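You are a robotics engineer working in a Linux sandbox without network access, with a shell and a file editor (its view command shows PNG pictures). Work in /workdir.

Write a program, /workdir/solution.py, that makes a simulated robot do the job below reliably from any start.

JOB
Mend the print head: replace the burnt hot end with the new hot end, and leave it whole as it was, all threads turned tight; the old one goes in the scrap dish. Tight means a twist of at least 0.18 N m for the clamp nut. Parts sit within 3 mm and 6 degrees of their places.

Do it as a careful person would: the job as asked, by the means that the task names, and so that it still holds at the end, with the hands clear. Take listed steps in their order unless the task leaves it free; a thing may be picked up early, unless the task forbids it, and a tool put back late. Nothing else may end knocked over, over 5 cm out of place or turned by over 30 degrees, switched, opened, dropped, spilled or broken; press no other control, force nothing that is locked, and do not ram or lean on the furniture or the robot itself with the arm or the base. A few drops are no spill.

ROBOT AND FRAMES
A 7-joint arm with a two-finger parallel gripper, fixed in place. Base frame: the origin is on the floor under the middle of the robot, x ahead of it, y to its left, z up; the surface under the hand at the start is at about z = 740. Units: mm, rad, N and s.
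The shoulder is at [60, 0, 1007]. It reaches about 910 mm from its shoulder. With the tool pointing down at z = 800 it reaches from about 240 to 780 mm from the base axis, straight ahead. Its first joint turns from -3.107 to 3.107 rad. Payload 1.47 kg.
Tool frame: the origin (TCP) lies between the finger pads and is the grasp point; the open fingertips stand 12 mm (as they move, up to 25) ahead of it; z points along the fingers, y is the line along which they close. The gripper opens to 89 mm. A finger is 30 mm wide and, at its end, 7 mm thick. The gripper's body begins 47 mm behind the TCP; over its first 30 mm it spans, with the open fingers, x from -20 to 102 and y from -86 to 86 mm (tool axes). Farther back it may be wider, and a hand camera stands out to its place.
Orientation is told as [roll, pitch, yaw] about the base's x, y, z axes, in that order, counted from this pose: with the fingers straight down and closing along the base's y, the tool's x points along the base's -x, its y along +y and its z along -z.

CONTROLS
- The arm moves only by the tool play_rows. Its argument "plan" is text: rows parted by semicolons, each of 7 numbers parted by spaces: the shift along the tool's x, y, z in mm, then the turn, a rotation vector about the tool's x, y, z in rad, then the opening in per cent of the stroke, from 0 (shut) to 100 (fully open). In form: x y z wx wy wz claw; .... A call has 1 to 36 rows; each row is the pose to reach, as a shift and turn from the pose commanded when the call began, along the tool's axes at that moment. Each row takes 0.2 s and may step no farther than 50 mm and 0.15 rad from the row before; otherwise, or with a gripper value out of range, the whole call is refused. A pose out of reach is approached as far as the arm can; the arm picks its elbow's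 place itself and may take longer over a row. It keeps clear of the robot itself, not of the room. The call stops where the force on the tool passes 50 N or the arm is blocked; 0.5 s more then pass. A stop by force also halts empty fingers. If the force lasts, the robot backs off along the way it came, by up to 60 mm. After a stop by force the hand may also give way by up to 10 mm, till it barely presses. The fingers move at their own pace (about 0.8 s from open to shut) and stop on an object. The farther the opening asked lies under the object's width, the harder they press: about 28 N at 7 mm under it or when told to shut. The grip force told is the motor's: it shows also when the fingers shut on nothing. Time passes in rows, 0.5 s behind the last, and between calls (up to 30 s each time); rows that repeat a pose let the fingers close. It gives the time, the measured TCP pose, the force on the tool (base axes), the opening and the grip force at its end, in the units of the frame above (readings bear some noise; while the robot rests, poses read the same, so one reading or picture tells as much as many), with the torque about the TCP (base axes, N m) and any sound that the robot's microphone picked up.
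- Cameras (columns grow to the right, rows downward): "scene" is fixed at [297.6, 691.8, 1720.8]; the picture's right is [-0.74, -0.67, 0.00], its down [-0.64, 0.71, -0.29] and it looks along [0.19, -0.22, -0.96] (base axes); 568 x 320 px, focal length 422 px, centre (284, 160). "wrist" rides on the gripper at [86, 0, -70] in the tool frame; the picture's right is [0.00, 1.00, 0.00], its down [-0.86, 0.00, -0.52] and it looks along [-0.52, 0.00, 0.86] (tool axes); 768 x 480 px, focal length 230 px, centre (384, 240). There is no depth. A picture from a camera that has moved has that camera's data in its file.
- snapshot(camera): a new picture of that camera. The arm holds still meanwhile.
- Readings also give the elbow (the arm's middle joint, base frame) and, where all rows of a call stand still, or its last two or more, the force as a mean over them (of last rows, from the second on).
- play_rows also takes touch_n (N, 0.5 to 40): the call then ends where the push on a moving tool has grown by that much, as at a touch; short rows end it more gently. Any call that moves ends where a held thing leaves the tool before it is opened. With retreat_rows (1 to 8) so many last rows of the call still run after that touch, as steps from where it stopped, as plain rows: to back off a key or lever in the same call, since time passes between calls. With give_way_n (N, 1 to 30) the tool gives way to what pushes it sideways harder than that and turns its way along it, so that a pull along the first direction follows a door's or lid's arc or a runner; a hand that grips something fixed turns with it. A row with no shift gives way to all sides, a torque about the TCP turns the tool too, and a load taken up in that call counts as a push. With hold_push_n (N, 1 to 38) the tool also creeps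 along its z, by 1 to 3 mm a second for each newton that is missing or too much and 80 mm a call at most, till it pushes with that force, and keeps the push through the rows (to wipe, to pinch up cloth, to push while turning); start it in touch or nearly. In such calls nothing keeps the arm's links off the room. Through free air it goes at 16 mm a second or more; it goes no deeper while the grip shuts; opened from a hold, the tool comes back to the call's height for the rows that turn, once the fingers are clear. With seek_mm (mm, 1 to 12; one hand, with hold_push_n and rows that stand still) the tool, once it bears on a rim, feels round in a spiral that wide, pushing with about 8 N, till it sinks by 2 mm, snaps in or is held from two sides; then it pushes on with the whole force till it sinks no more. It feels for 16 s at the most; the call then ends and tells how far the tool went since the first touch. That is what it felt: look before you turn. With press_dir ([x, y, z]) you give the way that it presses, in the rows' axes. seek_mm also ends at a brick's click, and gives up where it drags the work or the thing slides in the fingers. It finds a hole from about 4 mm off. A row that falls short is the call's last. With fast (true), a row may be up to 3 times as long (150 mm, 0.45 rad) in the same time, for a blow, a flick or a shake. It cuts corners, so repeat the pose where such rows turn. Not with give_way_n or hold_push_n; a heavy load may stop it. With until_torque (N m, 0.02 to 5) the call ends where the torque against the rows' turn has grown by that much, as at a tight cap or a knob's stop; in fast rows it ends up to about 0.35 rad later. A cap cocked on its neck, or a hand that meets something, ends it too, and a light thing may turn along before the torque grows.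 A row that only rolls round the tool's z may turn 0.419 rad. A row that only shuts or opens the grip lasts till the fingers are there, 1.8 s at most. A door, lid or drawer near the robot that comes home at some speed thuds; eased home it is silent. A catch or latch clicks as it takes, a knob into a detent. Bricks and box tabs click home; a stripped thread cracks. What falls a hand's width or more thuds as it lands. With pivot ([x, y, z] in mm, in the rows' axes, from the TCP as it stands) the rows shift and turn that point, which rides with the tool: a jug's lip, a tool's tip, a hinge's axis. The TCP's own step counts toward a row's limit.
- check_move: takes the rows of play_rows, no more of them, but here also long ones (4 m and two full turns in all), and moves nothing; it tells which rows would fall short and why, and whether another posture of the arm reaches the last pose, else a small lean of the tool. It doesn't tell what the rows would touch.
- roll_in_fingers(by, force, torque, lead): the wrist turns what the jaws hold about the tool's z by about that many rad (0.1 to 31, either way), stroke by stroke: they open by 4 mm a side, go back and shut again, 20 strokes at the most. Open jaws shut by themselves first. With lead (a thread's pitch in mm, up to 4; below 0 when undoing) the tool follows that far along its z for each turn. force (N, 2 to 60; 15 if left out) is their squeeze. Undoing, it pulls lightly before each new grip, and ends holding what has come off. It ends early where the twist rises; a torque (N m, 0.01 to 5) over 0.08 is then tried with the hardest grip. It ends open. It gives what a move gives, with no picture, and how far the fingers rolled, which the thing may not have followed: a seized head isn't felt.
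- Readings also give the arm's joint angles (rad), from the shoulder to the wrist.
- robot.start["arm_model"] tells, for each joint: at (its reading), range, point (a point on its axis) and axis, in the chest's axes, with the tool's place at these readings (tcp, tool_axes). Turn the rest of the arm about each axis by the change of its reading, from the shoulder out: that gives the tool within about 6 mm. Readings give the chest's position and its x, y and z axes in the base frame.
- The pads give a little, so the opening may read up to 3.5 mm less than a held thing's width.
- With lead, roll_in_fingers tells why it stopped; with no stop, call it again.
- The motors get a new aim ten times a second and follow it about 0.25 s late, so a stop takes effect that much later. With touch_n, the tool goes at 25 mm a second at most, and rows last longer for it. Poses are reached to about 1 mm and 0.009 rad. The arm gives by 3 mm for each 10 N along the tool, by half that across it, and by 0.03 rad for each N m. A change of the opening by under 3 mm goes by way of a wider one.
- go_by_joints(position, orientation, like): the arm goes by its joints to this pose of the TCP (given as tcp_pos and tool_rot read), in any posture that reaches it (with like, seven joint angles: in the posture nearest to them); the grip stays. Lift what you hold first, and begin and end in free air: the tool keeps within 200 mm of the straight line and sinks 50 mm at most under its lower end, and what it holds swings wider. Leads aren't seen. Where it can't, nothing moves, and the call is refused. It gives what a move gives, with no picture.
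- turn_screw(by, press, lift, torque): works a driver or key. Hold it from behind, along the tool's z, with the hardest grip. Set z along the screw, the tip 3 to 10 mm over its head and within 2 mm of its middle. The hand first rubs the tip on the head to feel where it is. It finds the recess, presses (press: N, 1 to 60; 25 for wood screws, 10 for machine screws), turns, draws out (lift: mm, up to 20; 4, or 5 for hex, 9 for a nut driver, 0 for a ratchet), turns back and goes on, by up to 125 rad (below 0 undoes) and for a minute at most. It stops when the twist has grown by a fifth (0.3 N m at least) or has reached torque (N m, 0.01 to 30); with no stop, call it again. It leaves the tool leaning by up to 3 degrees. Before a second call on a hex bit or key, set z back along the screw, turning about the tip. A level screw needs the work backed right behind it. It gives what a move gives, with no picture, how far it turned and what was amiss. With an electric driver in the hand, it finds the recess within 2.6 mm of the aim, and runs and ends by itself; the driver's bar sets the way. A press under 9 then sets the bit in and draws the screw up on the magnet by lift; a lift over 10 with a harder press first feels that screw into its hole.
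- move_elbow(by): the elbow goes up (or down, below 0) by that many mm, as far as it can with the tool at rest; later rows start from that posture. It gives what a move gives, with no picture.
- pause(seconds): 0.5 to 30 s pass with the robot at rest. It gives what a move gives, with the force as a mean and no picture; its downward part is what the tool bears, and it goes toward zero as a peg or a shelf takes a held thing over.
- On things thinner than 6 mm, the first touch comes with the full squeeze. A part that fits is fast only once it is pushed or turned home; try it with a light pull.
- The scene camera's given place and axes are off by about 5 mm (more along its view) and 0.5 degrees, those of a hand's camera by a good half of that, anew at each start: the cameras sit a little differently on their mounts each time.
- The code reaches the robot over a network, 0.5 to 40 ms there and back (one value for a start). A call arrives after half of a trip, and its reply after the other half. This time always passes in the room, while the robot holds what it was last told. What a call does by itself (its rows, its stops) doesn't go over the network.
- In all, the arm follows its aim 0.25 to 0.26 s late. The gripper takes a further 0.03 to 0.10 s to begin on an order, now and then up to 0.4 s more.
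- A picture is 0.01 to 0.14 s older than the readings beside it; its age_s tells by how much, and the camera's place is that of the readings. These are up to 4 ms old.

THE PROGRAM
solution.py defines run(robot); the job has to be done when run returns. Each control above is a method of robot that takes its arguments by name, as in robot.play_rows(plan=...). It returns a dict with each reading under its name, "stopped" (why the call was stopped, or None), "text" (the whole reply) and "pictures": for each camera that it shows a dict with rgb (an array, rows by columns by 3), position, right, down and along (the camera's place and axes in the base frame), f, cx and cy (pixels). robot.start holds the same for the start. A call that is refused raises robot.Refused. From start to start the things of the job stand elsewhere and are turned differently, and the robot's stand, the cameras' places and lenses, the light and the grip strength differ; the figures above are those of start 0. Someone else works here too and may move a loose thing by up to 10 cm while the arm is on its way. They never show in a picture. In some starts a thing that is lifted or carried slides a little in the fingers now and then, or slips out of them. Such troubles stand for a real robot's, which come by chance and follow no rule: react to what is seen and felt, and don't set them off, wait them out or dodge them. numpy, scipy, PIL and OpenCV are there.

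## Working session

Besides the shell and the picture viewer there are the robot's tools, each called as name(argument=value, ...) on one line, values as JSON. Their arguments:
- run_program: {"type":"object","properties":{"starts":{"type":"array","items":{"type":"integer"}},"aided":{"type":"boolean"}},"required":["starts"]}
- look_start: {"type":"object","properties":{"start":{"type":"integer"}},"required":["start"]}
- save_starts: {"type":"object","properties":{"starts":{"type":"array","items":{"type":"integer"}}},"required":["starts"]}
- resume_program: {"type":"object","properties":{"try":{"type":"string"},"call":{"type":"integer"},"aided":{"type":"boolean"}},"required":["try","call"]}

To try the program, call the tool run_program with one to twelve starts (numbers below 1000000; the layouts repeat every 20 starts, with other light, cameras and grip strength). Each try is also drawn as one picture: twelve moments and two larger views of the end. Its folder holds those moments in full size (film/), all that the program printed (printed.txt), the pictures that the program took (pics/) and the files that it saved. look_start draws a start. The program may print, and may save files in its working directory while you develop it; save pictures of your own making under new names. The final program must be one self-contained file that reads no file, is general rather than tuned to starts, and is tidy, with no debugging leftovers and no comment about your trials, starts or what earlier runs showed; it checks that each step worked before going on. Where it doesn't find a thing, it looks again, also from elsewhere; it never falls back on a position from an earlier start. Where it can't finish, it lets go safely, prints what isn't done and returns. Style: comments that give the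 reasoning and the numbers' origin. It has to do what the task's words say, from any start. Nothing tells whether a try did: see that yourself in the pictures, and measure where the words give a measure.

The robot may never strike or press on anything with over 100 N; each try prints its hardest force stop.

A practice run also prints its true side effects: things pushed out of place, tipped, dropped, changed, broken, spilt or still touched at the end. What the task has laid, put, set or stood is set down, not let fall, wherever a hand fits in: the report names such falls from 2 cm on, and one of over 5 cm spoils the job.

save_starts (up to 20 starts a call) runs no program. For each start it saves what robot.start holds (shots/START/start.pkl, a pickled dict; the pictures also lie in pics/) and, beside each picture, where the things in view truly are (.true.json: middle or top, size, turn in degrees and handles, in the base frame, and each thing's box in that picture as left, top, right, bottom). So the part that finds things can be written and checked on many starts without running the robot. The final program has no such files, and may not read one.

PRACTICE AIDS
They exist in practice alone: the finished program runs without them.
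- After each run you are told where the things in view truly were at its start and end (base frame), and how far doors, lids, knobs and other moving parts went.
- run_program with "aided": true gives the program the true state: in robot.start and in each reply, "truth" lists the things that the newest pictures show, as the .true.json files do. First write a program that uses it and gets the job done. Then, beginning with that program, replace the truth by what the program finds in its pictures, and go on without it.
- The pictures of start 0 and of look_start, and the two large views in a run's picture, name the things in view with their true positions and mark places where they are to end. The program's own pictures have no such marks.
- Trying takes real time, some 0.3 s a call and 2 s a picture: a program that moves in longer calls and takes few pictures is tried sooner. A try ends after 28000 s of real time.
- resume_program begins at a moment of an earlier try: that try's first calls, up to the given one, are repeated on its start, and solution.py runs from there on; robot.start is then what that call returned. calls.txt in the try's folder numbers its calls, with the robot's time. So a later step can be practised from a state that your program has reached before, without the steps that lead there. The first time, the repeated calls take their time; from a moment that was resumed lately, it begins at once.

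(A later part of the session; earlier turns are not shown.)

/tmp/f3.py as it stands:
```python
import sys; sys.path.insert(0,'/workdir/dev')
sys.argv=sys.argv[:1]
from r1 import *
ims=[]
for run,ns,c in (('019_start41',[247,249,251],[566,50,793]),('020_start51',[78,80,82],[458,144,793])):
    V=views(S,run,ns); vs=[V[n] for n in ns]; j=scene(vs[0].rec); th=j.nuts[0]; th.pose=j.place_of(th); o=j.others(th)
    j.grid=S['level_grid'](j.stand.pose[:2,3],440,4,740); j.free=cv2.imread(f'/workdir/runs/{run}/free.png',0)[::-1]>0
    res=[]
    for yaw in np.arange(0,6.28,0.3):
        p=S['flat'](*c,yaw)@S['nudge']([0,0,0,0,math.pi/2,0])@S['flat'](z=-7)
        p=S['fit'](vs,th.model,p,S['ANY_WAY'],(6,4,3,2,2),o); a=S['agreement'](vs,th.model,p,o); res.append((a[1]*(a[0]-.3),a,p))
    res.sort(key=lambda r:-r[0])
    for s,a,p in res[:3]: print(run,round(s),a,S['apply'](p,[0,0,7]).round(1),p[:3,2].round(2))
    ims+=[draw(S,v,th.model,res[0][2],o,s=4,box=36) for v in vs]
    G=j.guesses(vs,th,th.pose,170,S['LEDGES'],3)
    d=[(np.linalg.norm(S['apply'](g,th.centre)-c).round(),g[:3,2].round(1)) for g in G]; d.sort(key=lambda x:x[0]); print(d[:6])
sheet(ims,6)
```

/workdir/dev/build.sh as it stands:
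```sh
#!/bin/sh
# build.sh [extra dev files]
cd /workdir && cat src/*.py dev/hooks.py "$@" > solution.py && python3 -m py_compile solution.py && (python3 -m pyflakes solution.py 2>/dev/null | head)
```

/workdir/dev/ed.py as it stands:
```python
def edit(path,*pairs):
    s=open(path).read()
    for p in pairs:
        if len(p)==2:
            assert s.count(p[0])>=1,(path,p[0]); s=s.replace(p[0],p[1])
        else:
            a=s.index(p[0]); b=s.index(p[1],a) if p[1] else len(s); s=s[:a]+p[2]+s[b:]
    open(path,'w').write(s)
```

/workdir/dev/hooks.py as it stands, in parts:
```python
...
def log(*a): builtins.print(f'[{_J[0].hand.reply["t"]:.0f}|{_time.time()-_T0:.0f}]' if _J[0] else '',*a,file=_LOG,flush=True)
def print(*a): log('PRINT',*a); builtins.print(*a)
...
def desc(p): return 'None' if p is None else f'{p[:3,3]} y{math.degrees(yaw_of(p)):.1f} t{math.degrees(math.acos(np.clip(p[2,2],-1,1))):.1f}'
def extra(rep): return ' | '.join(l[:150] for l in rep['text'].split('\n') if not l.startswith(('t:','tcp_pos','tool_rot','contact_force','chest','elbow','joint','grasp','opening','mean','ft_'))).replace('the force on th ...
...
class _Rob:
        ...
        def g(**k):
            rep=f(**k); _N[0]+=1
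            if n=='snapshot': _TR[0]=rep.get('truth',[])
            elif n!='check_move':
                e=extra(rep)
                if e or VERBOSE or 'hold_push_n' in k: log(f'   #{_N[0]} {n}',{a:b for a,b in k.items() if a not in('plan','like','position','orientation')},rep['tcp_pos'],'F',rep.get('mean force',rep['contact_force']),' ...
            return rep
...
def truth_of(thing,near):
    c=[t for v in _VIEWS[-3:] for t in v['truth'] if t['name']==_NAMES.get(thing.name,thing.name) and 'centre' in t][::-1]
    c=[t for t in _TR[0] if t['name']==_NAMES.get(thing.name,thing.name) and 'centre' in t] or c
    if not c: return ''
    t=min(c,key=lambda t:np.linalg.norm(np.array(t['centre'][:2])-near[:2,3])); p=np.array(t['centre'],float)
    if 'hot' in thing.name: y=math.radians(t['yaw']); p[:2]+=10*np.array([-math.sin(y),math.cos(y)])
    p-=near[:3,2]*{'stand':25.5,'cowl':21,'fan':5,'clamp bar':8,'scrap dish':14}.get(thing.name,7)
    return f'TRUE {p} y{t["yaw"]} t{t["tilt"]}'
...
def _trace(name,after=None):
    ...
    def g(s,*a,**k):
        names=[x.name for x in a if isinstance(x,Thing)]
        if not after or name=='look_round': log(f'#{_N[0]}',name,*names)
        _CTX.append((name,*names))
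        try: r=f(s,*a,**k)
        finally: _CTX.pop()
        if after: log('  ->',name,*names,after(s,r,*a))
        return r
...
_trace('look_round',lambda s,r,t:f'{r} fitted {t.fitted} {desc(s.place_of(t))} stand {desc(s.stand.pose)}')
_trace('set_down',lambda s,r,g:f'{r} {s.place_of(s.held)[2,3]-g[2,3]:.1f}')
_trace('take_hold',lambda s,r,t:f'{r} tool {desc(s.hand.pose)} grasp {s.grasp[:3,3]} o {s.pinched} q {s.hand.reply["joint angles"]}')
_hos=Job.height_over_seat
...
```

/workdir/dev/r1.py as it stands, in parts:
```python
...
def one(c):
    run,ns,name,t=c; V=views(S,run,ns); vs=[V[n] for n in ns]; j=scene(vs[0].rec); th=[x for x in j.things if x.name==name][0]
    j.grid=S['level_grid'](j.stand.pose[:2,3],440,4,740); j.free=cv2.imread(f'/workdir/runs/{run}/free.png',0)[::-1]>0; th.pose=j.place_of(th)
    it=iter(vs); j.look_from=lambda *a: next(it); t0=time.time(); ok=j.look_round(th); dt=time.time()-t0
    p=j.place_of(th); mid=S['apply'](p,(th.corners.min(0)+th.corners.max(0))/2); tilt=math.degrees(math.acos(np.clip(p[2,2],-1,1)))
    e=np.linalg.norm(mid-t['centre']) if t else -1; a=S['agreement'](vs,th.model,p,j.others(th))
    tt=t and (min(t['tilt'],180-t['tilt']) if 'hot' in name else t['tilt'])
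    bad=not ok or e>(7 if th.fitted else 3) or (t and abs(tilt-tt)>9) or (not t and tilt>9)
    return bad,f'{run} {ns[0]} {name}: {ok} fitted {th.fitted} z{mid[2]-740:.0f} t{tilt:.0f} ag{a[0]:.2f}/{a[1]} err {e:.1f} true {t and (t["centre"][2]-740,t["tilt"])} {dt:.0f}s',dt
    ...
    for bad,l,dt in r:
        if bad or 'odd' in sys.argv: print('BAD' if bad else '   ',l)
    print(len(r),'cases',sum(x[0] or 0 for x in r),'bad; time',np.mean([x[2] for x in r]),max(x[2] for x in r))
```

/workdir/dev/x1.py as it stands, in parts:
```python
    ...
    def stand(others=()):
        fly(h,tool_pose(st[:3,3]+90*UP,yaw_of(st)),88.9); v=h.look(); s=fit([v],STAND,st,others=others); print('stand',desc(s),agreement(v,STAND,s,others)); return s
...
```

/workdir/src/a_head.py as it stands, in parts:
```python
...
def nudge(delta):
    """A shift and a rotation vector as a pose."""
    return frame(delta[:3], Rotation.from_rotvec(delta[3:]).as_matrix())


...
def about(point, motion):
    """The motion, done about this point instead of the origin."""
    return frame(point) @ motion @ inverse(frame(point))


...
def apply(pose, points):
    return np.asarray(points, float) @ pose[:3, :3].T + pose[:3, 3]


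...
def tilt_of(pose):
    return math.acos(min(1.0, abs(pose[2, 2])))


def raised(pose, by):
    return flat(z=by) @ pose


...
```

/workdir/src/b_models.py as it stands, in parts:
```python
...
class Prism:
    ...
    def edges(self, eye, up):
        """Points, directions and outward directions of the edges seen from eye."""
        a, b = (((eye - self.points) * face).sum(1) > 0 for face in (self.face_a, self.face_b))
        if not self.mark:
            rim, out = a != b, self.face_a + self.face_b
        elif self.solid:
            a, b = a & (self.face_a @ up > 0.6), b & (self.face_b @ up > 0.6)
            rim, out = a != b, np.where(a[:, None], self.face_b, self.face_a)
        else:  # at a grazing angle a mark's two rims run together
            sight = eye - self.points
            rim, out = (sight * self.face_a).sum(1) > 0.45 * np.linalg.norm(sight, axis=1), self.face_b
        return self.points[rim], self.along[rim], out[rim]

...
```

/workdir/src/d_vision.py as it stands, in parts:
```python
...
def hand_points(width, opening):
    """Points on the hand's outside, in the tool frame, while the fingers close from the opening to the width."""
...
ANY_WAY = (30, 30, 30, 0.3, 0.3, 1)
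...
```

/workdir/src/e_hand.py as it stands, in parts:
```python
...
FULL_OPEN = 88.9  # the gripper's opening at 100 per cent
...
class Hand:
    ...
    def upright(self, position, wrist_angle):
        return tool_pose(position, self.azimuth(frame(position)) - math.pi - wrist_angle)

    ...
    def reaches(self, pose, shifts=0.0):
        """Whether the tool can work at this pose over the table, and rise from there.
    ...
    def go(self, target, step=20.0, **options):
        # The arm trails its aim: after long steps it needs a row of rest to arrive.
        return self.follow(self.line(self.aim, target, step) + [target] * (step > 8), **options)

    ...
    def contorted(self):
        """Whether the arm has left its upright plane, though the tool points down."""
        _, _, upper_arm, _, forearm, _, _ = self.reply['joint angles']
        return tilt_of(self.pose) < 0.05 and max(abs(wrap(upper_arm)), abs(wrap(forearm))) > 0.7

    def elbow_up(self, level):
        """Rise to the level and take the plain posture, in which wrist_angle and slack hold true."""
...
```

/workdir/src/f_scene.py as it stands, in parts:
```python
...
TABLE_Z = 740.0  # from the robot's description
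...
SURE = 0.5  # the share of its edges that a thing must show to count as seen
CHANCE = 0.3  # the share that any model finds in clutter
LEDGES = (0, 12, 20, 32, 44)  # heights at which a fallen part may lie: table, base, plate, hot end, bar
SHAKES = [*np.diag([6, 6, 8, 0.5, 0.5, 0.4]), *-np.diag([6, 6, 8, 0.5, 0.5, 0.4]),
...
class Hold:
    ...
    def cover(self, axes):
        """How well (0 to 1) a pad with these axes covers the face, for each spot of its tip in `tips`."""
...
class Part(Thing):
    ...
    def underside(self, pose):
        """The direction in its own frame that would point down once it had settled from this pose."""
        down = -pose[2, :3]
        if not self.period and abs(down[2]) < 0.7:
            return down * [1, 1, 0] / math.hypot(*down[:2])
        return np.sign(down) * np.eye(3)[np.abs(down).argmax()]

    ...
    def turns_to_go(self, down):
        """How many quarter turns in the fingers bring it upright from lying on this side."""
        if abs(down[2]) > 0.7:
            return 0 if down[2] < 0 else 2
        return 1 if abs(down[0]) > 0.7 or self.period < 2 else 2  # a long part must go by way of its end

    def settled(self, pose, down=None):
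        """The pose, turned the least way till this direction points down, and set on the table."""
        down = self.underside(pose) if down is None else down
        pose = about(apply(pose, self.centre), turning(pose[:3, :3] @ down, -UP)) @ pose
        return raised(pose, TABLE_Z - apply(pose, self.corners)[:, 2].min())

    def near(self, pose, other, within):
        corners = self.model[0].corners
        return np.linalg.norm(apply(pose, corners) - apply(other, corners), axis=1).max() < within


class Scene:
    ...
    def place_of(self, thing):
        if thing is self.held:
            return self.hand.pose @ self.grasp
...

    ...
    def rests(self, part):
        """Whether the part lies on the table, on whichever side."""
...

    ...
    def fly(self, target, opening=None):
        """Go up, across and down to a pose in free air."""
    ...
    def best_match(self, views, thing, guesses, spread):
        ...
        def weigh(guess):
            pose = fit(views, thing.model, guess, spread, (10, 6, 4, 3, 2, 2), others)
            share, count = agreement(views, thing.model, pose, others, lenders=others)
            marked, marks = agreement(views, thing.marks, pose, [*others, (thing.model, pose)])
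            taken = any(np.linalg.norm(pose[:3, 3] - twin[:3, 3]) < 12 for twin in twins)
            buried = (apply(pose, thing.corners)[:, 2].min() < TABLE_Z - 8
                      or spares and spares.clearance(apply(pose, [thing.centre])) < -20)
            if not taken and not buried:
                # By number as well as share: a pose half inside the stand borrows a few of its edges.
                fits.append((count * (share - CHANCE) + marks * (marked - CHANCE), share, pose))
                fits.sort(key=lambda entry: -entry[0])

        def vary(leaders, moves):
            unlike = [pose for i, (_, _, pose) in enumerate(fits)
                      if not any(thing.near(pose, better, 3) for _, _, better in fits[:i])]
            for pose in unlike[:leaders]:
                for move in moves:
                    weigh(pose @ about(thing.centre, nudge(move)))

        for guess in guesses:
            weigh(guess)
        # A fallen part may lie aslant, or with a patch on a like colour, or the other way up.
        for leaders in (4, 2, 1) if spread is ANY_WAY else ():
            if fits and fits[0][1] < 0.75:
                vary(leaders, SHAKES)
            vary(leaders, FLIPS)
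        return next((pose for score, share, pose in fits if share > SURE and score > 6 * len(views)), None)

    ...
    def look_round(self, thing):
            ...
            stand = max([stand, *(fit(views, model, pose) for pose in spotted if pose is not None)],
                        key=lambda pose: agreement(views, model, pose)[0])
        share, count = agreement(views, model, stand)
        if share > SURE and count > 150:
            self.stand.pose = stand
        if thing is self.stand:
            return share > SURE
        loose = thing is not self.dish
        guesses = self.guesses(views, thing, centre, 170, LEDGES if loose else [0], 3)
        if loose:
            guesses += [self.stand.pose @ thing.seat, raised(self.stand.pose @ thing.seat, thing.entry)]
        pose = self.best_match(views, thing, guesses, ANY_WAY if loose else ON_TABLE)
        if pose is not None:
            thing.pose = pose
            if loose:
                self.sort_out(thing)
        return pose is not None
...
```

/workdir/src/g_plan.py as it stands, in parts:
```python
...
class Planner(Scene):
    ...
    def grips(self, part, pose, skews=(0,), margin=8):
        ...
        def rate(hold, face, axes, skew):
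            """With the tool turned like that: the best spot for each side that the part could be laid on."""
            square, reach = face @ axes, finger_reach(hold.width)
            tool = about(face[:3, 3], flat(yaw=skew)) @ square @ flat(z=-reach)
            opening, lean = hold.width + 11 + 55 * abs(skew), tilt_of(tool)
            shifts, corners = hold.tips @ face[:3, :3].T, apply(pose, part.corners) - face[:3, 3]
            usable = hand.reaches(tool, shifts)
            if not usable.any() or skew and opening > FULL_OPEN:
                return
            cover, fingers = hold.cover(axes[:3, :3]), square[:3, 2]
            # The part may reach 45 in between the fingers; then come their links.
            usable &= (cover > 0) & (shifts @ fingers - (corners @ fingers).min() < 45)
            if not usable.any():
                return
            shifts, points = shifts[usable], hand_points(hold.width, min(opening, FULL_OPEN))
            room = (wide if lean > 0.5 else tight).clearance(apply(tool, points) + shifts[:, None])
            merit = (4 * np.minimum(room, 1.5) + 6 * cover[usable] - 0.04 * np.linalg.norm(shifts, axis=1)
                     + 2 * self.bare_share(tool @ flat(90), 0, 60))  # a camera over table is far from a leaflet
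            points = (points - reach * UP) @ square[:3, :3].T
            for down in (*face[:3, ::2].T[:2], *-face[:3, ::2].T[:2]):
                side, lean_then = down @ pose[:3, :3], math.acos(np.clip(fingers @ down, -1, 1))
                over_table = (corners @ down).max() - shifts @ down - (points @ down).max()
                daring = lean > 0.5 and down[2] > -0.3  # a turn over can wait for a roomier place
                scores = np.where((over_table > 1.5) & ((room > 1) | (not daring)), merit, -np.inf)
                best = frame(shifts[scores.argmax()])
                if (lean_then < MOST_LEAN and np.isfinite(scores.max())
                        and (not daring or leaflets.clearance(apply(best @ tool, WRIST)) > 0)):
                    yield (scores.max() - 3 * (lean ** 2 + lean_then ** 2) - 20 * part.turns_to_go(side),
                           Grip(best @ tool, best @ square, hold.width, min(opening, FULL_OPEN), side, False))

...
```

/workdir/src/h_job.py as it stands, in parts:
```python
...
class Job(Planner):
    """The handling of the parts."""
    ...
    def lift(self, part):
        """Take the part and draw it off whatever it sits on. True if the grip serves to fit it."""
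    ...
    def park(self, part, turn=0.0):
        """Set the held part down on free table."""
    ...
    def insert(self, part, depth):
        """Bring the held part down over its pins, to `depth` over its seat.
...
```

```bash
cd /workdir && python3 - <<'EOF'
import sys; sys.path.insert(0,'dev')
from ed import edit
edit('src/g_plan.py',("""            cover, fingers = hold.cover(axes[:3, :3]), square[:3, 2]
""","            room = (wide","""            cover, fingers = hold.cover(axes[:3, :3]), square[:3, 2]
            points = hand_points(hold.width, min(opening, FULL_OPEN))
            # The part may reach 45 in between the fingers; then come their links.
            usable &= ((cover > 0) & (shifts @ fingers - (corners @ fingers).min() < 45)
                       & (shifts[:, 2] + apply(tool, points)[:, 2].min() > TABLE_Z + 1))
            if not usable.any():
                return
            shifts = shifts[usable]
"""))
EOF
cat > dev/x3.py <<'EOF'
def fk(robot,q):
    m=robot.start['arm_model']; P=np.array(m['point'],float); A=np.array(m['axis'],float); T=np.eye(4); out=[]
    for p,a,q0,qq in zip(P,A,m['at'],q):
        out.append(apply(T,p)); T=T@about(p,nudge([0,0,0,*(a*(qq-q0))]))
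    return np.array(out)+robot.start['chest position']
def run(robot):
    j=Job(robot); h=j.hand; h.elbow_up(1060)
    az=1.15
    for r in (330,450,600):
        for w,lean in ((0.7,1.276),(1.05,1.276),(1.57,1.276),(2.1,1.276),(-1.05,1.276),(-1.57,1.276),(1.57,-1.1),(0,0.87),(0,-0.45)):
            pos=np.array([60+r*math.cos(az),r*math.sin(az),900.]); up=h.upright(pos,w); t=up@nudge([0,0,0,0,lean,0])
            ok=bool(h.reaches(raised(t,-130)))
            try:
                h.fly(up,900)
                if h.contorted(): h.elbow_up(1060); h.fly(up,900); h.go(up,30)
                h.go(t,30); h.go(raised(t,-70),10,touch_n=5); q=h.reply['joint angles']; J=fk(robot,q)
                builtins.print(r,w,lean,ok,'q',np.round(q,1),'j6 over tcp %.0f elbow %.0f'%(J[5][2]-h.pose[2,3],J[3][2]-740),'F',h.force,h.reply['stopped'] or '')
                h.go(t,20); h.go(up,30); builtins.print('      back',np.round(h.reply['joint angles'],1)) if h.contorted() else 0
            except Mishap as e:
                builtins.print(r,w,lean,ok,e,extra(h.reply)[:150]); h.elbow_up(1060)
EOF
dev/build.sh dev/x3.py; cat /tmp/r1.out
```

```text
(no output)
```

run_program(starts=[0])

```text
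start 0: the program ran to its end; ended at 365 s after 149 calls; force stops 0; side effects: none; picture: runs/022_start0/film.png
truly, at the start (base frame, mm): print head stand middle [444.0, 488.0, 765.0], turned -101.0 degrees; new hot end middle [647.0, 585.0, 747.0], turned -164.0 degrees; clamp bar middle [444.0, 488.0, 780.0], turned -101.0 degrees; cooling fan middle [444.0, 488.0, 785.0], turned -101.0 degrees; fan cowl middle [444.0, 488.0, 779.0], turned -101.0 degrees; burnt hot end middle [434.0, 489.0, 765.0], turned -101.0 degrees; dish top [494.0, 288.0, 744.0], turned -131.0 degrees
truly, at the end (base frame, mm): print head stand middle [444.0, 488.0, 765.0], turned -101.0 degrees; new hot end middle [647.0, 585.0, 747.0], turned -164.0 degrees; clamp bar middle [444.0, 488.0, 780.0], turned -101.0 degrees; cooling fan middle [444.0, 488.0, 785.0], turned -101.0 degrees; fan cowl middle [444.0, 488.0, 779.0], turned -101.0 degrees; burnt hot end middle [434.0, 489.0, 765.0], turned -101.0 degrees; dish top [494.0, 288.0, 744.0], turned -131.0 degrees; scrap dish middle [494.0, 288.0, 754.0], turned -131.0 degrees
er tcp 111 elbow 398 F [ 0.8  0.  -0.9] 
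330 1.57 -1.1 True q [ 1.2  0.4 -0.7  2.4  1.   1.5  0.3] j6 over tcp 176 elbow 527 F [0.7 0.1 0.2] 
330 0 0.87 False q [ 2.  -0.8 -1.3  3.  -2.7  0.5  1.9] j6 over tcp 178 elbow 485 F [ 1.4 -0.2 -0.2] 
      back [-0.8 -0.4  1.7  2.1 -2.6 -1.   2.6]
330 0 -0.45 True q [ 0.9  0.1  0.3  2.3 -0.   1.2  0. ] j6 over tcp 255 elbow 552 F [1.  0.1 0. ] 
450 0.7 1.276 True q [ 0.8  0.4  0.8  2.6 -2.   1.4  2.8] j6 over tcp 140 elbow 529 F [ 0.  -0.2 -0.2] 
450 1.05 1.276 True q [ 1.1  0.5  0.6  2.4 -1.6  1.5  2.8] j6 over tcp 139 elbow 509 F [ 0.4 -0.4  0.2] 
450 1.57 1.276 True q [ 1.3  0.7  0.4  1.9 -1.2  1.7  2.7] j6 over tcp 138 elbow 464 F [0.6 0.6 0.2] 
450 2.1 1.276 False q [ 1.3  0.9  0.3  1.4 -0.8  2.   2.7] j6 over tcp 139 elbow 400 F [0.4 0.5 0. ] 
450 -1.05 1.276 True q [ 0.5  0.4  0.2  2.4  1.5  1.2 -2.7] j6 over tcp 139 elbow 518 F [-0.8  0.  -0.8] 
450 -1.57 1.276 True q [ 0.4  0.7  0.4  2.   0.9  1.4 -2.6] j6 over tcp 132 elbow 467 F [0.1 0.4 0. ] 
450 1.57 -1.1 True q [0.5 0.5 0.3 2.  0.8 1.3 0.6] j6 over tcp 167 elbow 492 F [ 0.6 -0.7  0.4] 
450 0 0.87 True q [ 1.7  0.3 -0.6  2.8 -0.2 -0.9  0.2] j6 over tcp 103 elbow 530 F [ 0.  -0.4  0.3] 
      back [ 0.4  0.   0.8  2.2 -0.   0.9  0. ]
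450 0 -0.45 True q [ 1.1  0.5  0.1  1.8 -0.   1.3  0. ] j6 over tcp 255 elbow 506 F [-0.3  0.3  0.5] 
600 0.7 1.276 True q [ 1.8  0.6 -0.4  2.1 -1.9  0.9  2.7] j6 over tcp 138 elbow 484 F [ 0.4 -0.7 -0.2] 
600 1.05 1.276 True q [ 1.9  0.7 -0.5  1.9 -1.3  1.   2.5] j6 over tcp 129 elbow 450 F [-0.9 -0.2  0.5] 
600 1.57 1.276 True q [ 1.8  1.1 -0.5  1.3 -0.8  1.5  2.2] j6 over tcp 116 elbow 366 F [0.1 0.  0.5] 
600 2.1 1.276 False the arm fell short of a pose out of reach, approached as far as the arm can: row 7 (row 7: the arm is stretched; short by 2.0 mm and 0.07 rad)
600 -1.05 1.276 True q [ 0.6  0.7  0.2  1.9  1.4  1.1 -2.5] j6 over tcp 130 elbow 457 F [-0.5  0.   0.2] 
600 -1.57 1.276 True q [ 0.6  1.   0.3  1.3  0.9  1.5 -2.3] j6 over tcp 118 elbow 371 F [0.  0.  0.3] 
600 1.57 -1.1 True q [ 0.9  0.9 -0.2  1.3  1.1  1.6  0.8] j6 over tcp 159 elbow 415 F [ 0.8 -0.1  0.9] stopped in row 6: the force on the tool changed by as much as was asked; the commanded pose now lies on the row's line, as far along as the tool got
600 0 0.87 True q [ 0.9  0.5  0.3  2.3  0.2 -0.6 -0.3] j6 over tcp 102 elbow 494 F [ 0.5 -0.3 -0.4] 
600 0 -0.45 False q [ 1.3  1.1 -0.3  0.8  0.2  1.7 -0.1] j6 over tcp 256 elbow 359 F [-0.1 -0.3  0. ]
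```

```bash
cd /workdir && head -12 runs/022_start0/printed.txt | cut -c1-200; cat /tmp/r1.out; pgrep -f r1.py | wc -l
```

```text
330 0.7 1.276 False q [ 0.8  0.1  1.   2.9 -1.7  1.3  2.9] j6 over tcp 143 elbow 556 F [ 0.2  0.1 -0.3] 
330 1.05 1.276 True q [ 1.2  0.2  0.6  2.7 -1.4  1.5  2.9] j6 over tcp 142 elbow 541 F [0.  0.3 0.3] 
330 1.57 1.276 True q [ 1.4  0.4  0.4  2.3 -1.   1.6  2.9] j6 over tcp 141 elbow 511 F [-0.3  0.5  0.1] 
330 2.1 1.276 False q [ 1.4  0.6  0.2  1.9 -0.6  1.8  2.9] j6 over tcp 142 elbow 474 F [0.6 0.8 0.3] 
330 -1.05 1.276 True q [ 2.  -1.2 -1.9  2.8 -0.1  0.5 -1.9] j6 over tcp 96 elbow 342 F [ 0.2  0.  -1.1] 
330 -1.57 1.276 True q [ 2.5 -1.  -2.   2.4  0.1  1.1 -2.1] j6 over tcp 111 elbow 398 F [ 0.8  0.  -0.9] 
330 1.57 -1.1 True q [ 1.2  0.4 -0.7  2.4  1.   1.5  0.3] j6 over tcp 176 elbow 527 F [0.7 0.1 0.2] 
330 0 0.87 False q [ 2.  -0.8 -1.3  3.  -2.7  0.5  1.9] j6 over tcp 178 elbow 485 F [ 1.4 -0.2 -0.2] 
      back [-0.8 -0.4  1.7  2.1 -2.6 -1.   2.6]
330 0 -0.45 True q [ 0.9  0.1  0.3  2.3 -0.   1.2  0. ] j6 over tcp 255 elbow 552 F [1.  0.1 0. ] 
450 0.7 1.276 True q [ 0.8  0.4  0.8  2.6 -2.   1.4  2.8] j6 over tcp 140 elbow 529 F [ 0.  -0.2 -0.2] 
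450 1.05 1.276 True q [ 1.1  0.5  0.6  2.4 -1.6  1.5  2.8] j6 over tcp 139 elbow 509 F [ 0.4 -0.4  0.2] 
BAD 019_start41 247 first nut: False fitted False z68 t0 ag0.09/150 err 19.5 true (53.0, 90) 9s
BAD 019_start43 215 second nut: True fitted False z7 t180 ag0.99/150 err -1.0 true None 7s
BAD 019_start43 244 clamp bar: True fitted False z45 t132 ag0.88/510 err -1.0 true None 7s
BAD 019_start43 273 burnt hot end: True fitted False z13 t27 ag0.86/400 err -1.0 true None 13s
BAD 019_start43 317 new hot end: True fitted False z28 t17 ag0.93/400 err -1.0 true None 13s
BAD 019_start43 402 first nut: True fitted False z12 t151 ag0.99/150 err -1.0 true None 7s
BAD 019_start45 145 second nut: True fitted False z7 t180 ag0.81/150 err -1.0 true None 12s
BAD 019_start47 114 clamp bar: True fitted False z32 t179 ag0.92/510 err 8.4 true (40.0, 0) 7s
BAD 019_start47 206 clamp bar: True fitted False z32 t179 ag0.92/510 err 8.2 true (40.0, 0) 7s
BAD 020_start49 155 clamp bar: True fitted False z0 t179 ag0.96/510 err 7.6 true (8.0, 0) 7s
BAD 020_start50 88 first nut: True fitted False z13 t90 ag0.87/60 err -1.0 true None 7s
BAD 020_start51 78 first nut: True fitted False z46 t24 ag0.41/150 err 6.9 true (53.0, 90) 21s
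BAD 020_start52 160 second nut: True fitted False z7 t180 ag0.94/150 err -1.0 true None 7s
BAD 020_start52 330 clamp bar: True fitted False z8 t158 ag1.00/510 err 7.8 true (15.0, 20) 9s
BAD 020_start52 344 clamp bar: False fitted False z16 t22 ag0.01/498 err 130.0 true (140.0, 8) 22s
BAD 020_start52 353 clamp bar: False fitted False z14 t12 ag0.51/265 err 130.4 true (140.0, 8) 23s
BAD 020_start52 362 clamp bar: False fitted False z12 t2 ag0.39/266 err 132.8 true (140.0, 7) 23s
BAD 020_start54 186 second nut: True fitted False z7 t180 ag0.97/150 err -1.0 true None 8s
BAD 020_start55 63 first nut: False fitted False z42 t0 ag0.01/150 err 207.9 true (13.0, 90) 17s
BAD 020_start56 89 second nut: False fitted False z74 t0 ag0.07/150 err 1328.0 true (-727.0, 90) 15s
BAD 020_start56 99 second nut: False fitted False z14 t30 ag0.10/150 err -1.0 true None 18s
BAD 021_start107 218 fan: True fitted False z5 t180 ag1.00/270 err -1.0 true None 8s
BAD 021_start107 249 cowl: True fitted False z28 t90 ag0.93/431 err -1.0 true None 8s
133 cases 23 bad; time 11.167591044777318 29.794599533081055
0
```

```bash
cd /workdir && python3 - <<'EOF'
import sys; sys.path.insert(0,'dev')
from ed import edit
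edit('src/f_scene.py',("            if not taken and not buried:\n","        def vary","""            # By number as well as share, each beyond what clutter gives; the faint marks get less.
            score = count * (share - 0.4) + marks * (marked - 0.3)
            if spread is ANY_WAY:  # where the outline is the same either way up, the likelier way wins
                score *= 1 + 0.1 * thing.near(pose, thing.settled(pose), 3) + 0.04 * (pose[2, 2] > 0)
            if not taken and not buried:
                fits.append((score, share, pose))
                fits.sort(key=lambda entry: -entry[0])

"""),("score > 6 * len(views)","score > 4 * len(views)"),("CHANCE = 0.3  # the share that any model finds in clutter\n",""))
edit('src/b_models.py',("a & (self.face_a @ up > 0.6), b & (self.face_b @ up > 0.6)","a & (self.face_a @ up > 0.45), b & (self.face_b @ up > 0.45)"))
edit('dev/r1.py',("    bad=not ok or","    bad=not ok and (not t or t['centre'][2]<850 and np.linalg.norm(np.array(t['centre'][:2])-vs[0].rec['places'][name][:2,3])<150) or ok and (a[0]<0.7 and not t or"),("e>(7 if th.fitted else 3) or (t and abs(tilt-tt)>9) or (not t and tilt>9)","e>(7 if th.fitted else 3) or (t and abs(tilt-tt)>9))"),
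("if bad or 'odd' in sys.argv","if bad or 'odd' in sys.argv or 'None' in l and 't0 ' not in l or 'False fitted' in l"))
EOF
python3 /tmp/f3.py;  export OMP_NUM_THREADS=1; (timeout 2500 python3 dev/r1.py '019_*,020_*,021_*' > /tmp/r1.out 2>&1 &) ; sleep 1
```

```text
019_start41 38 (0.8529411764705882, 68) [565.2  50.  792.6] [ 1.    0.05 -0.01]
019_start41 38 (0.8529411764705882, 68) [570.   50.3 792.5] [-1.   -0.05  0.01]
019_start41 36 (0.8235294117647058, 68) [565.2  50.1 792.6] [ 1.    0.05 -0.01]
[(np.float64(3.0), array([0., 0., 1.])), (np.float64(85.0), array([0., 0., 1.])), (np.float64(106.0), array([0.8, 0.6, 0. ])), (np.float64(107.0), array([0., 0., 1.])), (np.float64(111.0), array([0.9, 0.4, 0. ])), (np.float64(117.0), array([0., 0., 1.]))]
020_start51 30 (0.7285714285714285, 70) [457.7 143.5 792.8] [-0.9  -0.45 -0.01]
020_start51 28 (0.7, 70) [457.7 143.5 792.8] [-0.89 -0.45 -0.01]
020_start51 26 (0.6714285714285714, 70) [457.8 143.5 792.9] [-0.89 -0.45 -0.02]
[(np.float64(1.0), array([0., 0., 1.])), (np.float64(4.0), array([1. , 0.2, 0. ])), (np.float64(10.0), array([1. , 0.2, 0. ])), (np.float64(12.0), array([0.4, 0.9, 0. ])), (np.float64(16.0), array([0., 0., 1.])), (np.float64(20.0), array([1., 0., 0.]))]
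```

```bash
cd /workdir && pkill -f dev/r1.py; python3 - <<'EOF'
import sys; sys.path.insert(0,'dev')
from ed import edit
edit('src/f_scene.py',("LEDGES if loose else [0], 3)","LEDGES if loose else [0], 6 if thing in self.nuts else 3)"))
EOF
export OMP_NUM_THREADS=1; (timeout 2500 python3 dev/r1.py '019_*,020_*,021_*' > /tmp/r1.out 2>&1 &) ; grep -n "def look_round" -B3 -A45 src/f_scene.py | head -5; sed -n '/def guesses/,/def pick_out/p' src/f_scene.py
```

```text
398-            thing.pose, thing.fitted = pose, False
399-        return pose is not None
400-
401:    def look_round(self, thing):
402-        """Seek the thing from three sides of its supposed place; true if it is found.
    def guesses(self, views, thing, centre, half, levels, count):
        """Likely poses of the thing round a centre: level ones and, if it may have fallen, those on edge."""
        ways = [(thing.model, thing.period, np.eye(4))]
        if isinstance(thing, Part) and thing.pose is not None:
            for down in np.eye(3)[:1 + (thing.period > 2)]:  # a nut or the fan has only one kind of edge
                pose = raised(thing.settled(frame(-thing.centre), down), -TABLE_Z)
                x, y, z = apply(pose, thing.model[0].corners).max(0)
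                top = z if thing.period else 0.8 * z  # a wheel's bulk lies under its crest
                if np.ptp(thing.corners @ down) < 2.4 * 2 * max(x, y):  # too slender to land on end otherwise
                    ways.append(([Prism(centred(2 * x, 2 * y), 0, top, thing.model[0].tone)], math.pi, pose))
        others = self.others(thing)
        support = Relief(others, self.grid, thing.size)
        return [guess @ pose for model, period, pose in ways for level in levels for guess in candidates(
            views, model, TABLE_Z + level, centre[:2, 3], half, period, others, count, support)]

    def best_match(self, views, thing, guesses, spread):
        """The pose that fits best of those reached from the guesses, or None."""
        others, fits = self.others(thing), []
        twins = [pose for model, pose in others if np.array_equal(model[0].outline, thing.model[0].outline)]
        # The spare nuts lie where the first look showed no table.
        spares = self.relief(thing, 0) if thing in self.nuts else None

        def weigh(guess):
            pose = fit(views, thing.model, guess, spread, (10, 6, 4, 3, 2, 2), others)
            share, count = agreement(views, thing.model, pose, others, lenders=others)
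            marked, marks = agreement(views, thing.marks, pose, [*others, (thing.model, pose)])
            taken = any(np.linalg.norm(pose[:3, 3] - twin[:3, 3]) < 12 for twin in twins)
            buried = (apply(pose, thing.corners)[:, 2].min() < TABLE_Z - 8
                      or spares and spares.clearance(apply(pose, [thing.centre])) < -20)
            # By number as well as share, each beyond what clutter gives; the faint marks get less.
            score = count * (share - 0.4) + marks * (marked - 0.3)
            if spread is ANY_WAY:  # where the outline is the same either way up, the likelier way wins
                score *= 1 + 0.1 * thing.near(pose, thing.settled(pose), 3) + 0.04 * (pose[2, 2] > 0)
            if not taken and not buried:
                fits.append((score, share, pose))
                fits.sort(key=lambda entry: -entry[0])

        def vary(leaders, moves):
            unlike = [pose for i, (_, _, pose) in enumerate(fits)
                      if not any(thing.near(pose, better, 3) for _, _, better in fits[:i])]
            for pose in unlike[:leaders]:
                for move in moves:
                    weigh(pose @ about(thing.centre, nudge(move)))

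        for guess in guesses:
            weigh(guess)
        # A fallen part may lie aslant, or with a patch on a like colour, or the other way up.
        for leaders in (4, 2, 1) if spread is ANY_WAY else ():
            if fits and fits[0][1] < 0.75:
                vary(leaders, SHAKES)
            vary(leaders, FLIPS)
        return next((pose for score, share, pose in fits if share > SURE and score > 4 * len(views)), None)

    def pick_out(self, view, thing, centre):
```

```bash
cd /workdir && python3 - <<'EOF'
import sys; sys.path.insert(0,'dev')
from ed import edit
edit('dev/hooks.py',("_trace('take_hold',lambda s,r,t:f'{r} tool {desc(s.hand.pose)} grasp {s.grasp[:3,3]} o {s.pinched} q {s.hand.reply[\"joint angles\"]}')",
"_trace('take_hold',lambda s,r,t:f'{r} tool {s.hand.pose[:3,3]} lean {math.degrees(tilt_of(s.hand.pose)):.0f} grasp {s.grasp[:3,3]} down {s.down} o {s.pinched} q {np.round(s.hand.reply[\"joint angles\"],1)}')"),
("f'{r} {s.place_of(s.held)[2,3]-g[2,3]:.1f}')","f'{r} {s.place_of(s.held)[2,3]-g[2,3]:.1f} lean {math.degrees(tilt_of(s.hand.pose)):.0f} q {np.round(s.hand.reply[\"joint angles\"],1)}')"),
("p-=near[:3,2]*{'stand':25.5,","p-=near[:3,2]*{'stand':25.5,"))
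EOF
cat > dev/y5.py <<'EOF'
# leave parts flipped on purpose, then fit them again
def spoil(j,part):
    log('SPOIL',part.name); orig=part.turns_to_go; side=part is j.cowl and random.random()<0.5
    part.turns_to_go=(lambda d:0 if abs(d[1])>.7 else 1 if abs(d[0])>.7 else 2) if side else (lambda d:0 if d[2]>.7 else 2 if d[2]<-.7 or (part.period>2 and abs(d[1])>.7) else 1)
    j.on_table=lambda p:False
    try:
        for _ in range(5):
            if part.turns_to_go(part.underside(part.pose))==0 and j.rests(part): break
            j.lift(part); j.park(part)
    finally:
        del part.turns_to_go, j.on_table
    log('SPOILT',part.name,desc(part.pose))
def steps(s):
    yield 'find',s.survey
    P=(s.cowl,s.fan,s.nuts[0])
    for p in P:
        yield 'off',s.take_off,p
        yield 'spoil',lambda p:spoil(s,p),p
    for p in P[::-1]: yield 'on',s.put_on,p
Job.steps=steps
EOF
dev/build.sh dev/y5.py
```

```text
(no output)
```

run_program(starts=[1,4], aided=true)

```text
start 1: the program ran to its end; ended at 3 s after 1 calls; force stops 0; side effects: none; picture: runs/023_start1/film.png
truly, at the start (base frame, mm): print head stand middle [527.0, 13.0, 765.0], turned -126.0 degrees; new hot end middle [529.0, 304.0, 747.0], turned -122.0 degrees; clamp bar middle [527.0, 13.0, 780.0], turned -126.0 degrees; cooling fan middle [527.0, 13.0, 785.0], turned -126.0 degrees; fan cowl middle [527.0, 13.0, 779.0], turned -126.0 degrees; burnt hot end middle [519.0, 19.0, 765.0], turned -126.0 degrees; dish top [687.0, -32.0, 744.0], turned -87.0 degrees; scrap dish middle [687.0, -32.0, 754.0], turned -87.0 degrees; print head leaflet middle [855.0, 56.0, 873.0], turned -89.0 degrees
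truly, at the end (base frame, mm): print head stand middle [527.0, 13.0, 765.0], turned -126.0 degrees; new hot end middle [529.0, 304.0, 747.0], turned -122.0 degrees; clamp bar middle [527.0, 13.0, 780.0], turned -126.0 degrees; cooling fan middle [527.0, 13.0, 785.0], turned -126.0 degrees; fan cowl middle [527.0, 13.0, 779.0], turned -126.0 degrees; burnt hot end middle [519.0, 19.0, 765.0], turned -126.0 degrees; dish top [687.0, -32.0, 744.0], turned -87.0 degrees; scrap dish middle [687.0, -32.0, 754.0], turned -87.0 degrees; print head leaflet middle [855.0, 56.0, 873.0], turned -89.0 degrees
 2].max() for model, pose in self.others(self.held)]
                                                                         ~~~~~~~~~~~^^^^^^^^^^^
  File "solution.py", line 862, in others
    if other is not thing and self.place_of(other) is not None]
                              ~~~~~~~~~~~~~^^^^^^^
  File "solution.py", line 857, in place_of
    return self.stand.pose @ thing.seat if thing.fitted else thing.pose
           ~~~~~~~~~~~~~~~~^~~~~~~~~~~~
ValueError: matmul: Input operand 0 does not have enough dimensions (has 0, gufunc core with signature (n?,k),(k,m?)->(n?,m?) requires 1)

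start 4: the program ran to its end; ended at 2 s after 1 calls; force stops 0; side effects: none; picture: runs/023_start4/film.png
truly, at the start (base frame, mm): print head stand middle [463.0, 393.0, 765.0], turned -56.0 degrees; new hot end middle [507.0, 563.0, 747.0], turned 129.0 degrees; clamp bar middle [463.0, 393.0, 780.0], turned -56.0 degrees; cooling fan middle [463.0, 393.0, 785.0], turned -56.0 degrees; fan cowl middle [463.0, 393.0, 779.0], turned -56.0 degrees; burnt hot end middle [455.0, 387.0, 765.0], turned -56.0 degrees; dish top [651.0, 273.0, 744.0], turned -70.0 degrees; scrap dish middle [651.0, 273.0, 754.0], turned -70.0 degrees
truly, at the end (base frame, mm): print head stand middle [463.0, 393.0, 765.0], turned -56.0 degrees; new hot end middle [507.0, 563.0, 747.0], turned 129.0 degrees; clamp bar middle [463.0, 393.0, 780.0], turned -56.0 degrees; cooling fan middle [463.0, 393.0, 785.0], turned -56.0 degrees; fan cowl middle [463.0, 393.0, 779.0], turned -56.0 degrees; burnt hot end middle [455.0, 387.0, 765.0], turned -56.0 degrees; dish top [651.0, 273.0, 744.0], turned -70.0 degrees; scrap dish middle [651.0, 273.0, 754.0], turned -70.0 degrees
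 2].max() for model, pose in self.others(self.held)]
                                                                         ~~~~~~~~~~~^^^^^^^^^^^
  File "solution.py", line 862, in others
    if other is not thing and self.place_of(other) is not None]
                              ~~~~~~~~~~~~~^^^^^^^
  File "solution.py", line 857, in place_of
    return self.stand.pose @ thing.seat if thing.fitted else thing.pose
           ~~~~~~~~~~~~~~~~^~~~~~~~~~~~
ValueError: matmul: Input operand 0 does not have enough dimensions (has 0, gufunc core with signature (n?,k),(k,m?)->(n?,m?) requires 1)
```

```bash
cd /workdir && python3 - <<'EOF'
import sys; sys.path.insert(0,'dev')
from ed import edit
edit('src/f_scene.py',("        return self.stand.pose @ thing.seat if thing.fitted else thing.pose\n","        return self.stand.pose @ thing.seat if thing.fitted and self.stand.pose is not None else thing.pose\n"))
EOF
dev/build.sh dev/y5.py
```

```text
(no output)
```

run_program(starts=[1,4], aided=true)

```text
start 1: the program ran to its end; ended at 186 s after 102 calls; force stops 0; side effects: none; picture: runs/024_start1/film.png
truly, at the start (base frame, mm): print head stand middle [527.0, 13.0, 765.0], turned -126.0 degrees; new hot end middle [529.0, 304.0, 747.0], turned -122.0 degrees; clamp bar middle [527.0, 13.0, 780.0], turned -126.0 degrees; cooling fan middle [527.0, 13.0, 785.0], turned -126.0 degrees; fan cowl middle [527.0, 13.0, 779.0], turned -126.0 degrees; burnt hot end middle [519.0, 19.0, 765.0], turned -126.0 degrees; dish top [687.0, -32.0, 744.0], turned -87.0 degrees; scrap dish middle [687.0, -32.0, 754.0], turned -87.0 degrees; print head leaflet middle [855.0, 56.0, 873.0], turned -89.0 degrees
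truly, at the end (base frame, mm): print head stand middle [527.0, 13.0, 765.0], turned -126.0 degrees; new hot end middle [529.0, 304.0, 747.0], turned -122.0 degrees; clamp bar middle [527.0, 13.0, 780.0], turned -126.0 degrees; cooling fan middle [389.0, 30.0, 760.0], turned -113.0 degrees; clamp nut middle [552.0, 49.0, 787.0], turned -126.0 degrees; clamp nut middle [501.0, -23.0, 787.0], turned -126.0 degrees; fan cowl middle [430.0, 149.0, 768.0], turned 112.0 degrees; burnt hot end middle [519.0, 19.0, 765.0], turned -126.0 degrees; dish top [687.0, -32.0, 744.0], turned -87.0 degrees; scrap dish middle [687.0, -32.0, 754.0], turned -87.0 degrees
Trying again: the arm fell short of a pose.
Trying again: the arm fell short of a pose.
Trying again: the arm fell short of a pose.
Trying again: the arm fell short of a pose.
Trying again: the arm fell short of a pose.
Trying again: the arm fell short of a pose.
Trying again: the arm fell short of a pose.
Trying again: the arm fell short of a pose.
Trying again: the arm fell short of a pose.
Trying again: the arm fell short of a pose.
Trying again: the arm fell short of a pose.
Trying again: the arm fell short of a pose.
Stopped: the same step keeps going wrong. Not done: spoil; off; spoil; on; on; on.

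start 4: the program ran to its end; ended at 98 s after 57 calls; force stops 0; side effects: none; picture: runs/024_start4/film.png
truly, at the start (base frame, mm): print head stand middle [463.0, 393.0, 765.0], turned -56.0 degrees; new hot end middle [507.0, 563.0, 747.0], turned 129.0 degrees; clamp bar middle [463.0, 393.0, 780.0], turned -56.0 degrees; cooling fan middle [463.0, 393.0, 785.0], turned -56.0 degrees; fan cowl middle [463.0, 393.0, 779.0], turned -56.0 degrees; burnt hot end middle [455.0, 387.0, 765.0], turned -56.0 degrees; dish top [651.0, 273.0, 744.0], turned -70.0 degrees; scrap dish middle [651.0, 273.0, 754.0], turned -70.0 degrees
truly, at the end (base frame, mm): print head stand middle [463.0, 393.0, 765.0], turned -56.0 degrees; new hot end middle [507.0, 563.0, 747.0], turned 129.0 degrees; clamp bar middle [463.0, 393.0, 780.0], turned -56.0 degrees; cooling fan middle [463.0, 393.0, 785.0], turned -56.0 degrees; clamp nut middle [438.0, 429.0, 787.0], turned -56.0 degrees; clamp nut middle [488.0, 356.0, 787.0], turned -56.0 degrees; fan cowl middle [327.0, 312.0, 803.0], turned -35.0 degrees; burnt hot end middle [455.0, 387.0, 765.0], turned -56.0 degrees; dish top [651.0, 273.0, 744.0], turned -70.0 degrees; scrap dish middle [651.0, 273.0, 754.0], turned -70.0 degrees
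Trying again: the arm fell short of a pose.
Trying again: the arm fell short of a pose.
Trying again: the arm fell short of a pose.
Trying again: the arm fell short of a pose.
Trying again: the arm fell short of a pose.
Trying again: the arm fell short of a pose.
Trying again: the arm fell short of a pose.
Trying again: the arm fell short of a pose.
Trying again: the arm fell short of a pose.
Trying again: the arm fell short of a pose.
Trying again: the arm fell short of a pose.
Trying again: the arm fell short of a pose.
Stopped: the same step keeps going wrong. Not done: spoil; off; spoil; off; spoil; on; on; on.
```

```bash
cd /workdir && for r in 1 4; do grep -n "SPOIL" -A200 runs/024_start$r/log.txt | cut -c1-330 | awk '/Trying/{n++} n<2' ; echo; done; cat /tmp/r1.out
```

```text
14:[49|58] SPOIL cowl
15-[54|63]   pic29 cowl [430.73 148.92 740.  ] y-105.4 t0.0 d[0.02 0.08 0.  ] ag 1.00/120  TRUE [431. 149. 740.] y-106.0 t0
16-[59|69]   pic33 cowl [430.77 149.28 740.  ] y-105.3 t0.0 d[-0.36 -0.05  0.  ] ag 0.99/84  TRUE [431. 149. 740.] y-105.0 t0
17-[59|69]   -> take_hold cowl False tool [422.4 118.9 782.3] lean 45 grasp [-7.71 -0.1  52.18] down [-1.  0.  0.] o 55.7 q [ 0.2  0.1 -0.2  2.6  1.5  0.8 -2.6]
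18-[59|69] #33 park cowl
19-[68|88]    #37 play_rows {'touch_n': 3} [431.8, 170.8, 835.1] F [0.4, 0.2, 0.0] o 55.7 q7 -0.426 stopped in row 10: touch
20-[70|88]   -> set_down True 0.3 lean 45 q [ 0.4  0.4  0.4  2.  -0.6  1.5 -0.4]
21-[74|92]   pic40 cowl [428.74 127.51 803.25] y-29.8 t90.0 d[ 0.   -0.15 -0.32] ag 0.89/148  TRUE [429.78 129.04 803.  ] y-93.0 t90
22-[81|101]   pic43 cowl [429.25 128.36 803.25] y-29.7 t90.0 d[0.   0.46 0.88] ag 1.00/64  TRUE [429.8  129.03 803.  ] y-93.0 t90
23-[89|110]   pic47 cowl [429.1  128.36 803.25] y-29.4 t90.0 d[ 0.   -0.17 -0.1 ] ag 0.93/56  TRUE [429.91 128.03 804.  ] y91.0 t90
24-[89|110]   -> take_hold cowl False tool [401.4 151.1 857. ] lean 39 grasp [-11.58  20.99  59.99] down [-0.  1. -0.] o 42.1 q [ 0.1 -0.3  0.3  2.8 -1.6  0.2  2. ]
25-[89|110] #47 park cowl
26-[98|122]    #52 play_rows {'touch_n': 3} [410.0, 198.9, 797.6] F [-1.1, -0.7, 0.2] o 42.1 q7 -0.653 stopped in row 9: touch
27-[100|122]   -> set_down True 1.2 lean 51 q [ 1.4  0.5 -0.5  2.2 -0.6  1.1 -0.7]
28-[103|126]   pic55 cowl [449.4 155.7 767.6] y111.5 t90.0 d[-0.68  0.    0.46] ag 0.80/148  TRUE [449.54 156.69 768.  ] y112.0 t90
29:[103|126] SPOILT cowl [449.4 155.7 767.6] y111.5 t90.0
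30-[103|126] #55 take_off fan
31-[109|131]   pic58 stand [526.38  12.48 740.  ] y-125.6 t0.0 d[0.07 0.34 0.  ] ag 1.00/202  TRUE [527.   13.  739.5] y-126.0 t0
32-[109|131]   pic58 fan [526.34  12.24 780.  ] y-125.8 t0.0 d[0.22 0.11 0.  ] ag 0.68/110  TRUE [527.  13. 780.] y-126.0 t0
33-[128|145]   -> take_hold fan True tool [526.8  12.7 805.6] lean 0 grasp [-0.47 -0.19 25.6 ] down [-0. -0. -1.] o 39.9 q [ 0.1  0.2 -0.   2.2  0.   0.7 -0.9]
34-[129|147] #67 park fan
35-[134|157]    #70 play_rows {'touch_n': 3} [486.5, -142.9, 765.8] F [1.0, 0.1, -0.4] o 39.9 q7 -1.005 stopped in row 10: touch
36-[137|157]   -> set_down True 0.2 lean 0 q [-0.2  0.3 -0.2  2.3  0.1  0.5 -1. ]
37-[139|160]   pic73 fan [ 485.86 -143.65  740.  ] y-145.8 t0.0 d[0.42 0.18 0.  ] ag 0.97/110  TRUE [ 486. -143.  740.] y-146.0 t0
38:[139|160] SPOIL fan
39-[149|169]   pic77 fan [ 486.21 -143.45  740.  ] y-145.8 t0.0 d[-0.41  0.03  0.  ] ag 1.00/110  TRUE [ 486. -143.  740.] y-146.0 t0
40-[154|174]   pic81 fan [ 485.96 -142.79  740.  ] y-146.0 t0.0 d[-0.16 -0.13  0.  ] ag 0.91/70  TRUE [ 486. -143.  740.] y-146.0 t0
41-[154|174]   -> take_hold fan False tool [ 479.7 -147.2  770.4] lean 17 grasp [ 1.52  0.13 31.31] down [-1. -0. -0.] o 40.1 q [-0.1  0.3 -0.3  2.4  0.8  0.4  1.4]
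42-[154|174] #81 park fan
43-[165|191]    #85 play_rows {'touch_n': 3} [379.9, 6.7, 774.1] F [0.7, -0.2, 0.8] o 40.1 q7 0.572 the wrist leant on something, up to 41 N | hardest press of base, trunk or arm so far: 31 N | stops so far: 1 | stopped in row 7: the arm was blocked (hand on something outside); the commanded pose is now the measured one
44-[167|191]   -> set_down True 6.4 lean 73 q [ 1.6 -1.3 -2.4  2.1 -2.7 -0.8  0.6]
45-[167|192]    #86 play_rows {} [379.8, 6.7, 774.1] F [-0.22, 0.19, -0.16] o 54.3 q7 0.572 hardest press of base, trunk or arm so far: 31 N | stops so far: 1
46-[168|193]    #87 play_rows {} [379.1, 7.8, 821.8] F [0.5, -0.1, 0.0] o 54.3 q7 0.614 hardest press of base, trunk or arm so far: 31 N | stops so far: 1
47-[169|195]   pic88 fan [391.07  34.19 759.9 ] y9.3 t90.0 d[ 0.   -4.08  1.83] ag 1.00/90  TRUE [390.81  34.66 760.  ] y-113.0 t90
48-[169|198]    #89 play_rows {} [393.6, 36.5, 854.3] F [0.0, -0.2, -0.7] o 51.0 q7 1.922 out of reach, approached as far as the arm can: row 12 (row 12: joint 1, 5 at its end (1 is at the shoulder); short by 4.0 mm and 0.122 rad) | hardest press of base, trunk or arm so far: 31 N | stops so far: 1
49-[174|198] PRINT Trying again: the arm fell short of a pose.
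50-[174|198] #89 look_round fan
51-[174|200]    #90 play_rows {} [389.0, 26.7, 889.2] F [0.5, 0.6, 0.5] o 89.0 q7 2.595 out of reach, approached as far as the arm can: row 8 (row 8: joint 1, 3, 5 at its end (1 is at the shoulder); short by 0.0 mm and 0.14 rad) | hardest press of base, trunk or arm so far: 31 N | stops so far: 1

14:[48|59] SPOIL cowl
15-[57|68]   pic30 cowl [327.53 311.93 740.  ] y-50.3 t0.0 d[ 0.12 -0.41  0.  ] ag 1.00/120  TRUE [327. 312. 740.] y-50.0 t0
16-[70|81]   pic36 cowl [327.28 312.33 740.  ] y-50.3 t0.0 d[-0.46  0.69  0.  ] ag 0.98/89  TRUE [327. 312. 740.] y-50.0 t0
17-[70|81]   -> take_hold cowl False tool [347.  287.7 781.7] lean 45 grasp [-6.9   0.72 51.83] down [-1. -0. -0.] o 55.6 q [-0.1  0.9  0.5  1.8 -2.7 -0.9  0.9]
18-[70|81] #36 park cowl
19-[79|98]    #40 play_rows {'touch_n': 3} [310.1, 324.2, 835.2] F [-0.1, -0.3, 1.1] o 55.6 q7 1.431 stopped in row 10: touch
20-[81|98]   -> set_down True 0.5 lean 45 q [ 2.1  1.2 -1.3  1.8 -2.7 -1.   1.4]
21-[85|102]   pic43 cowl [345.82 299.56 803.25] y-150.6 t90.0 d[ 0.   -0.27 -1.56] ag 0.98/148  TRUE [344.19 299.94 803.  ] y-35.0 t90
22-[85|107]    #44 play_rows {} [317.7, 318.3, 935.3] F [0.4, -0.1, -0.8] o 67.1 q7 2.096 out of reach, approached as far as the arm can: row 7 (row 7: joint 5, 6 at its end (1 is at the shoulder); short by 2.0 mm and 0.122 rad)
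23-[88|107] PRINT Trying again: the arm fell short of a pose.
24-[88|107] #44 look_round cowl
25-[88|108]    #45 play_rows {} [317.5, 318.4, 936.3] F [0.2, -0.3, 0.0] o 67.1 q7 2.093 out of reach, approached as far as the arm can: row 1 (row 1: joint 5, 6 at its end (1 is at the shoulder); short by 19.0 mm and 0.0 rad)
```

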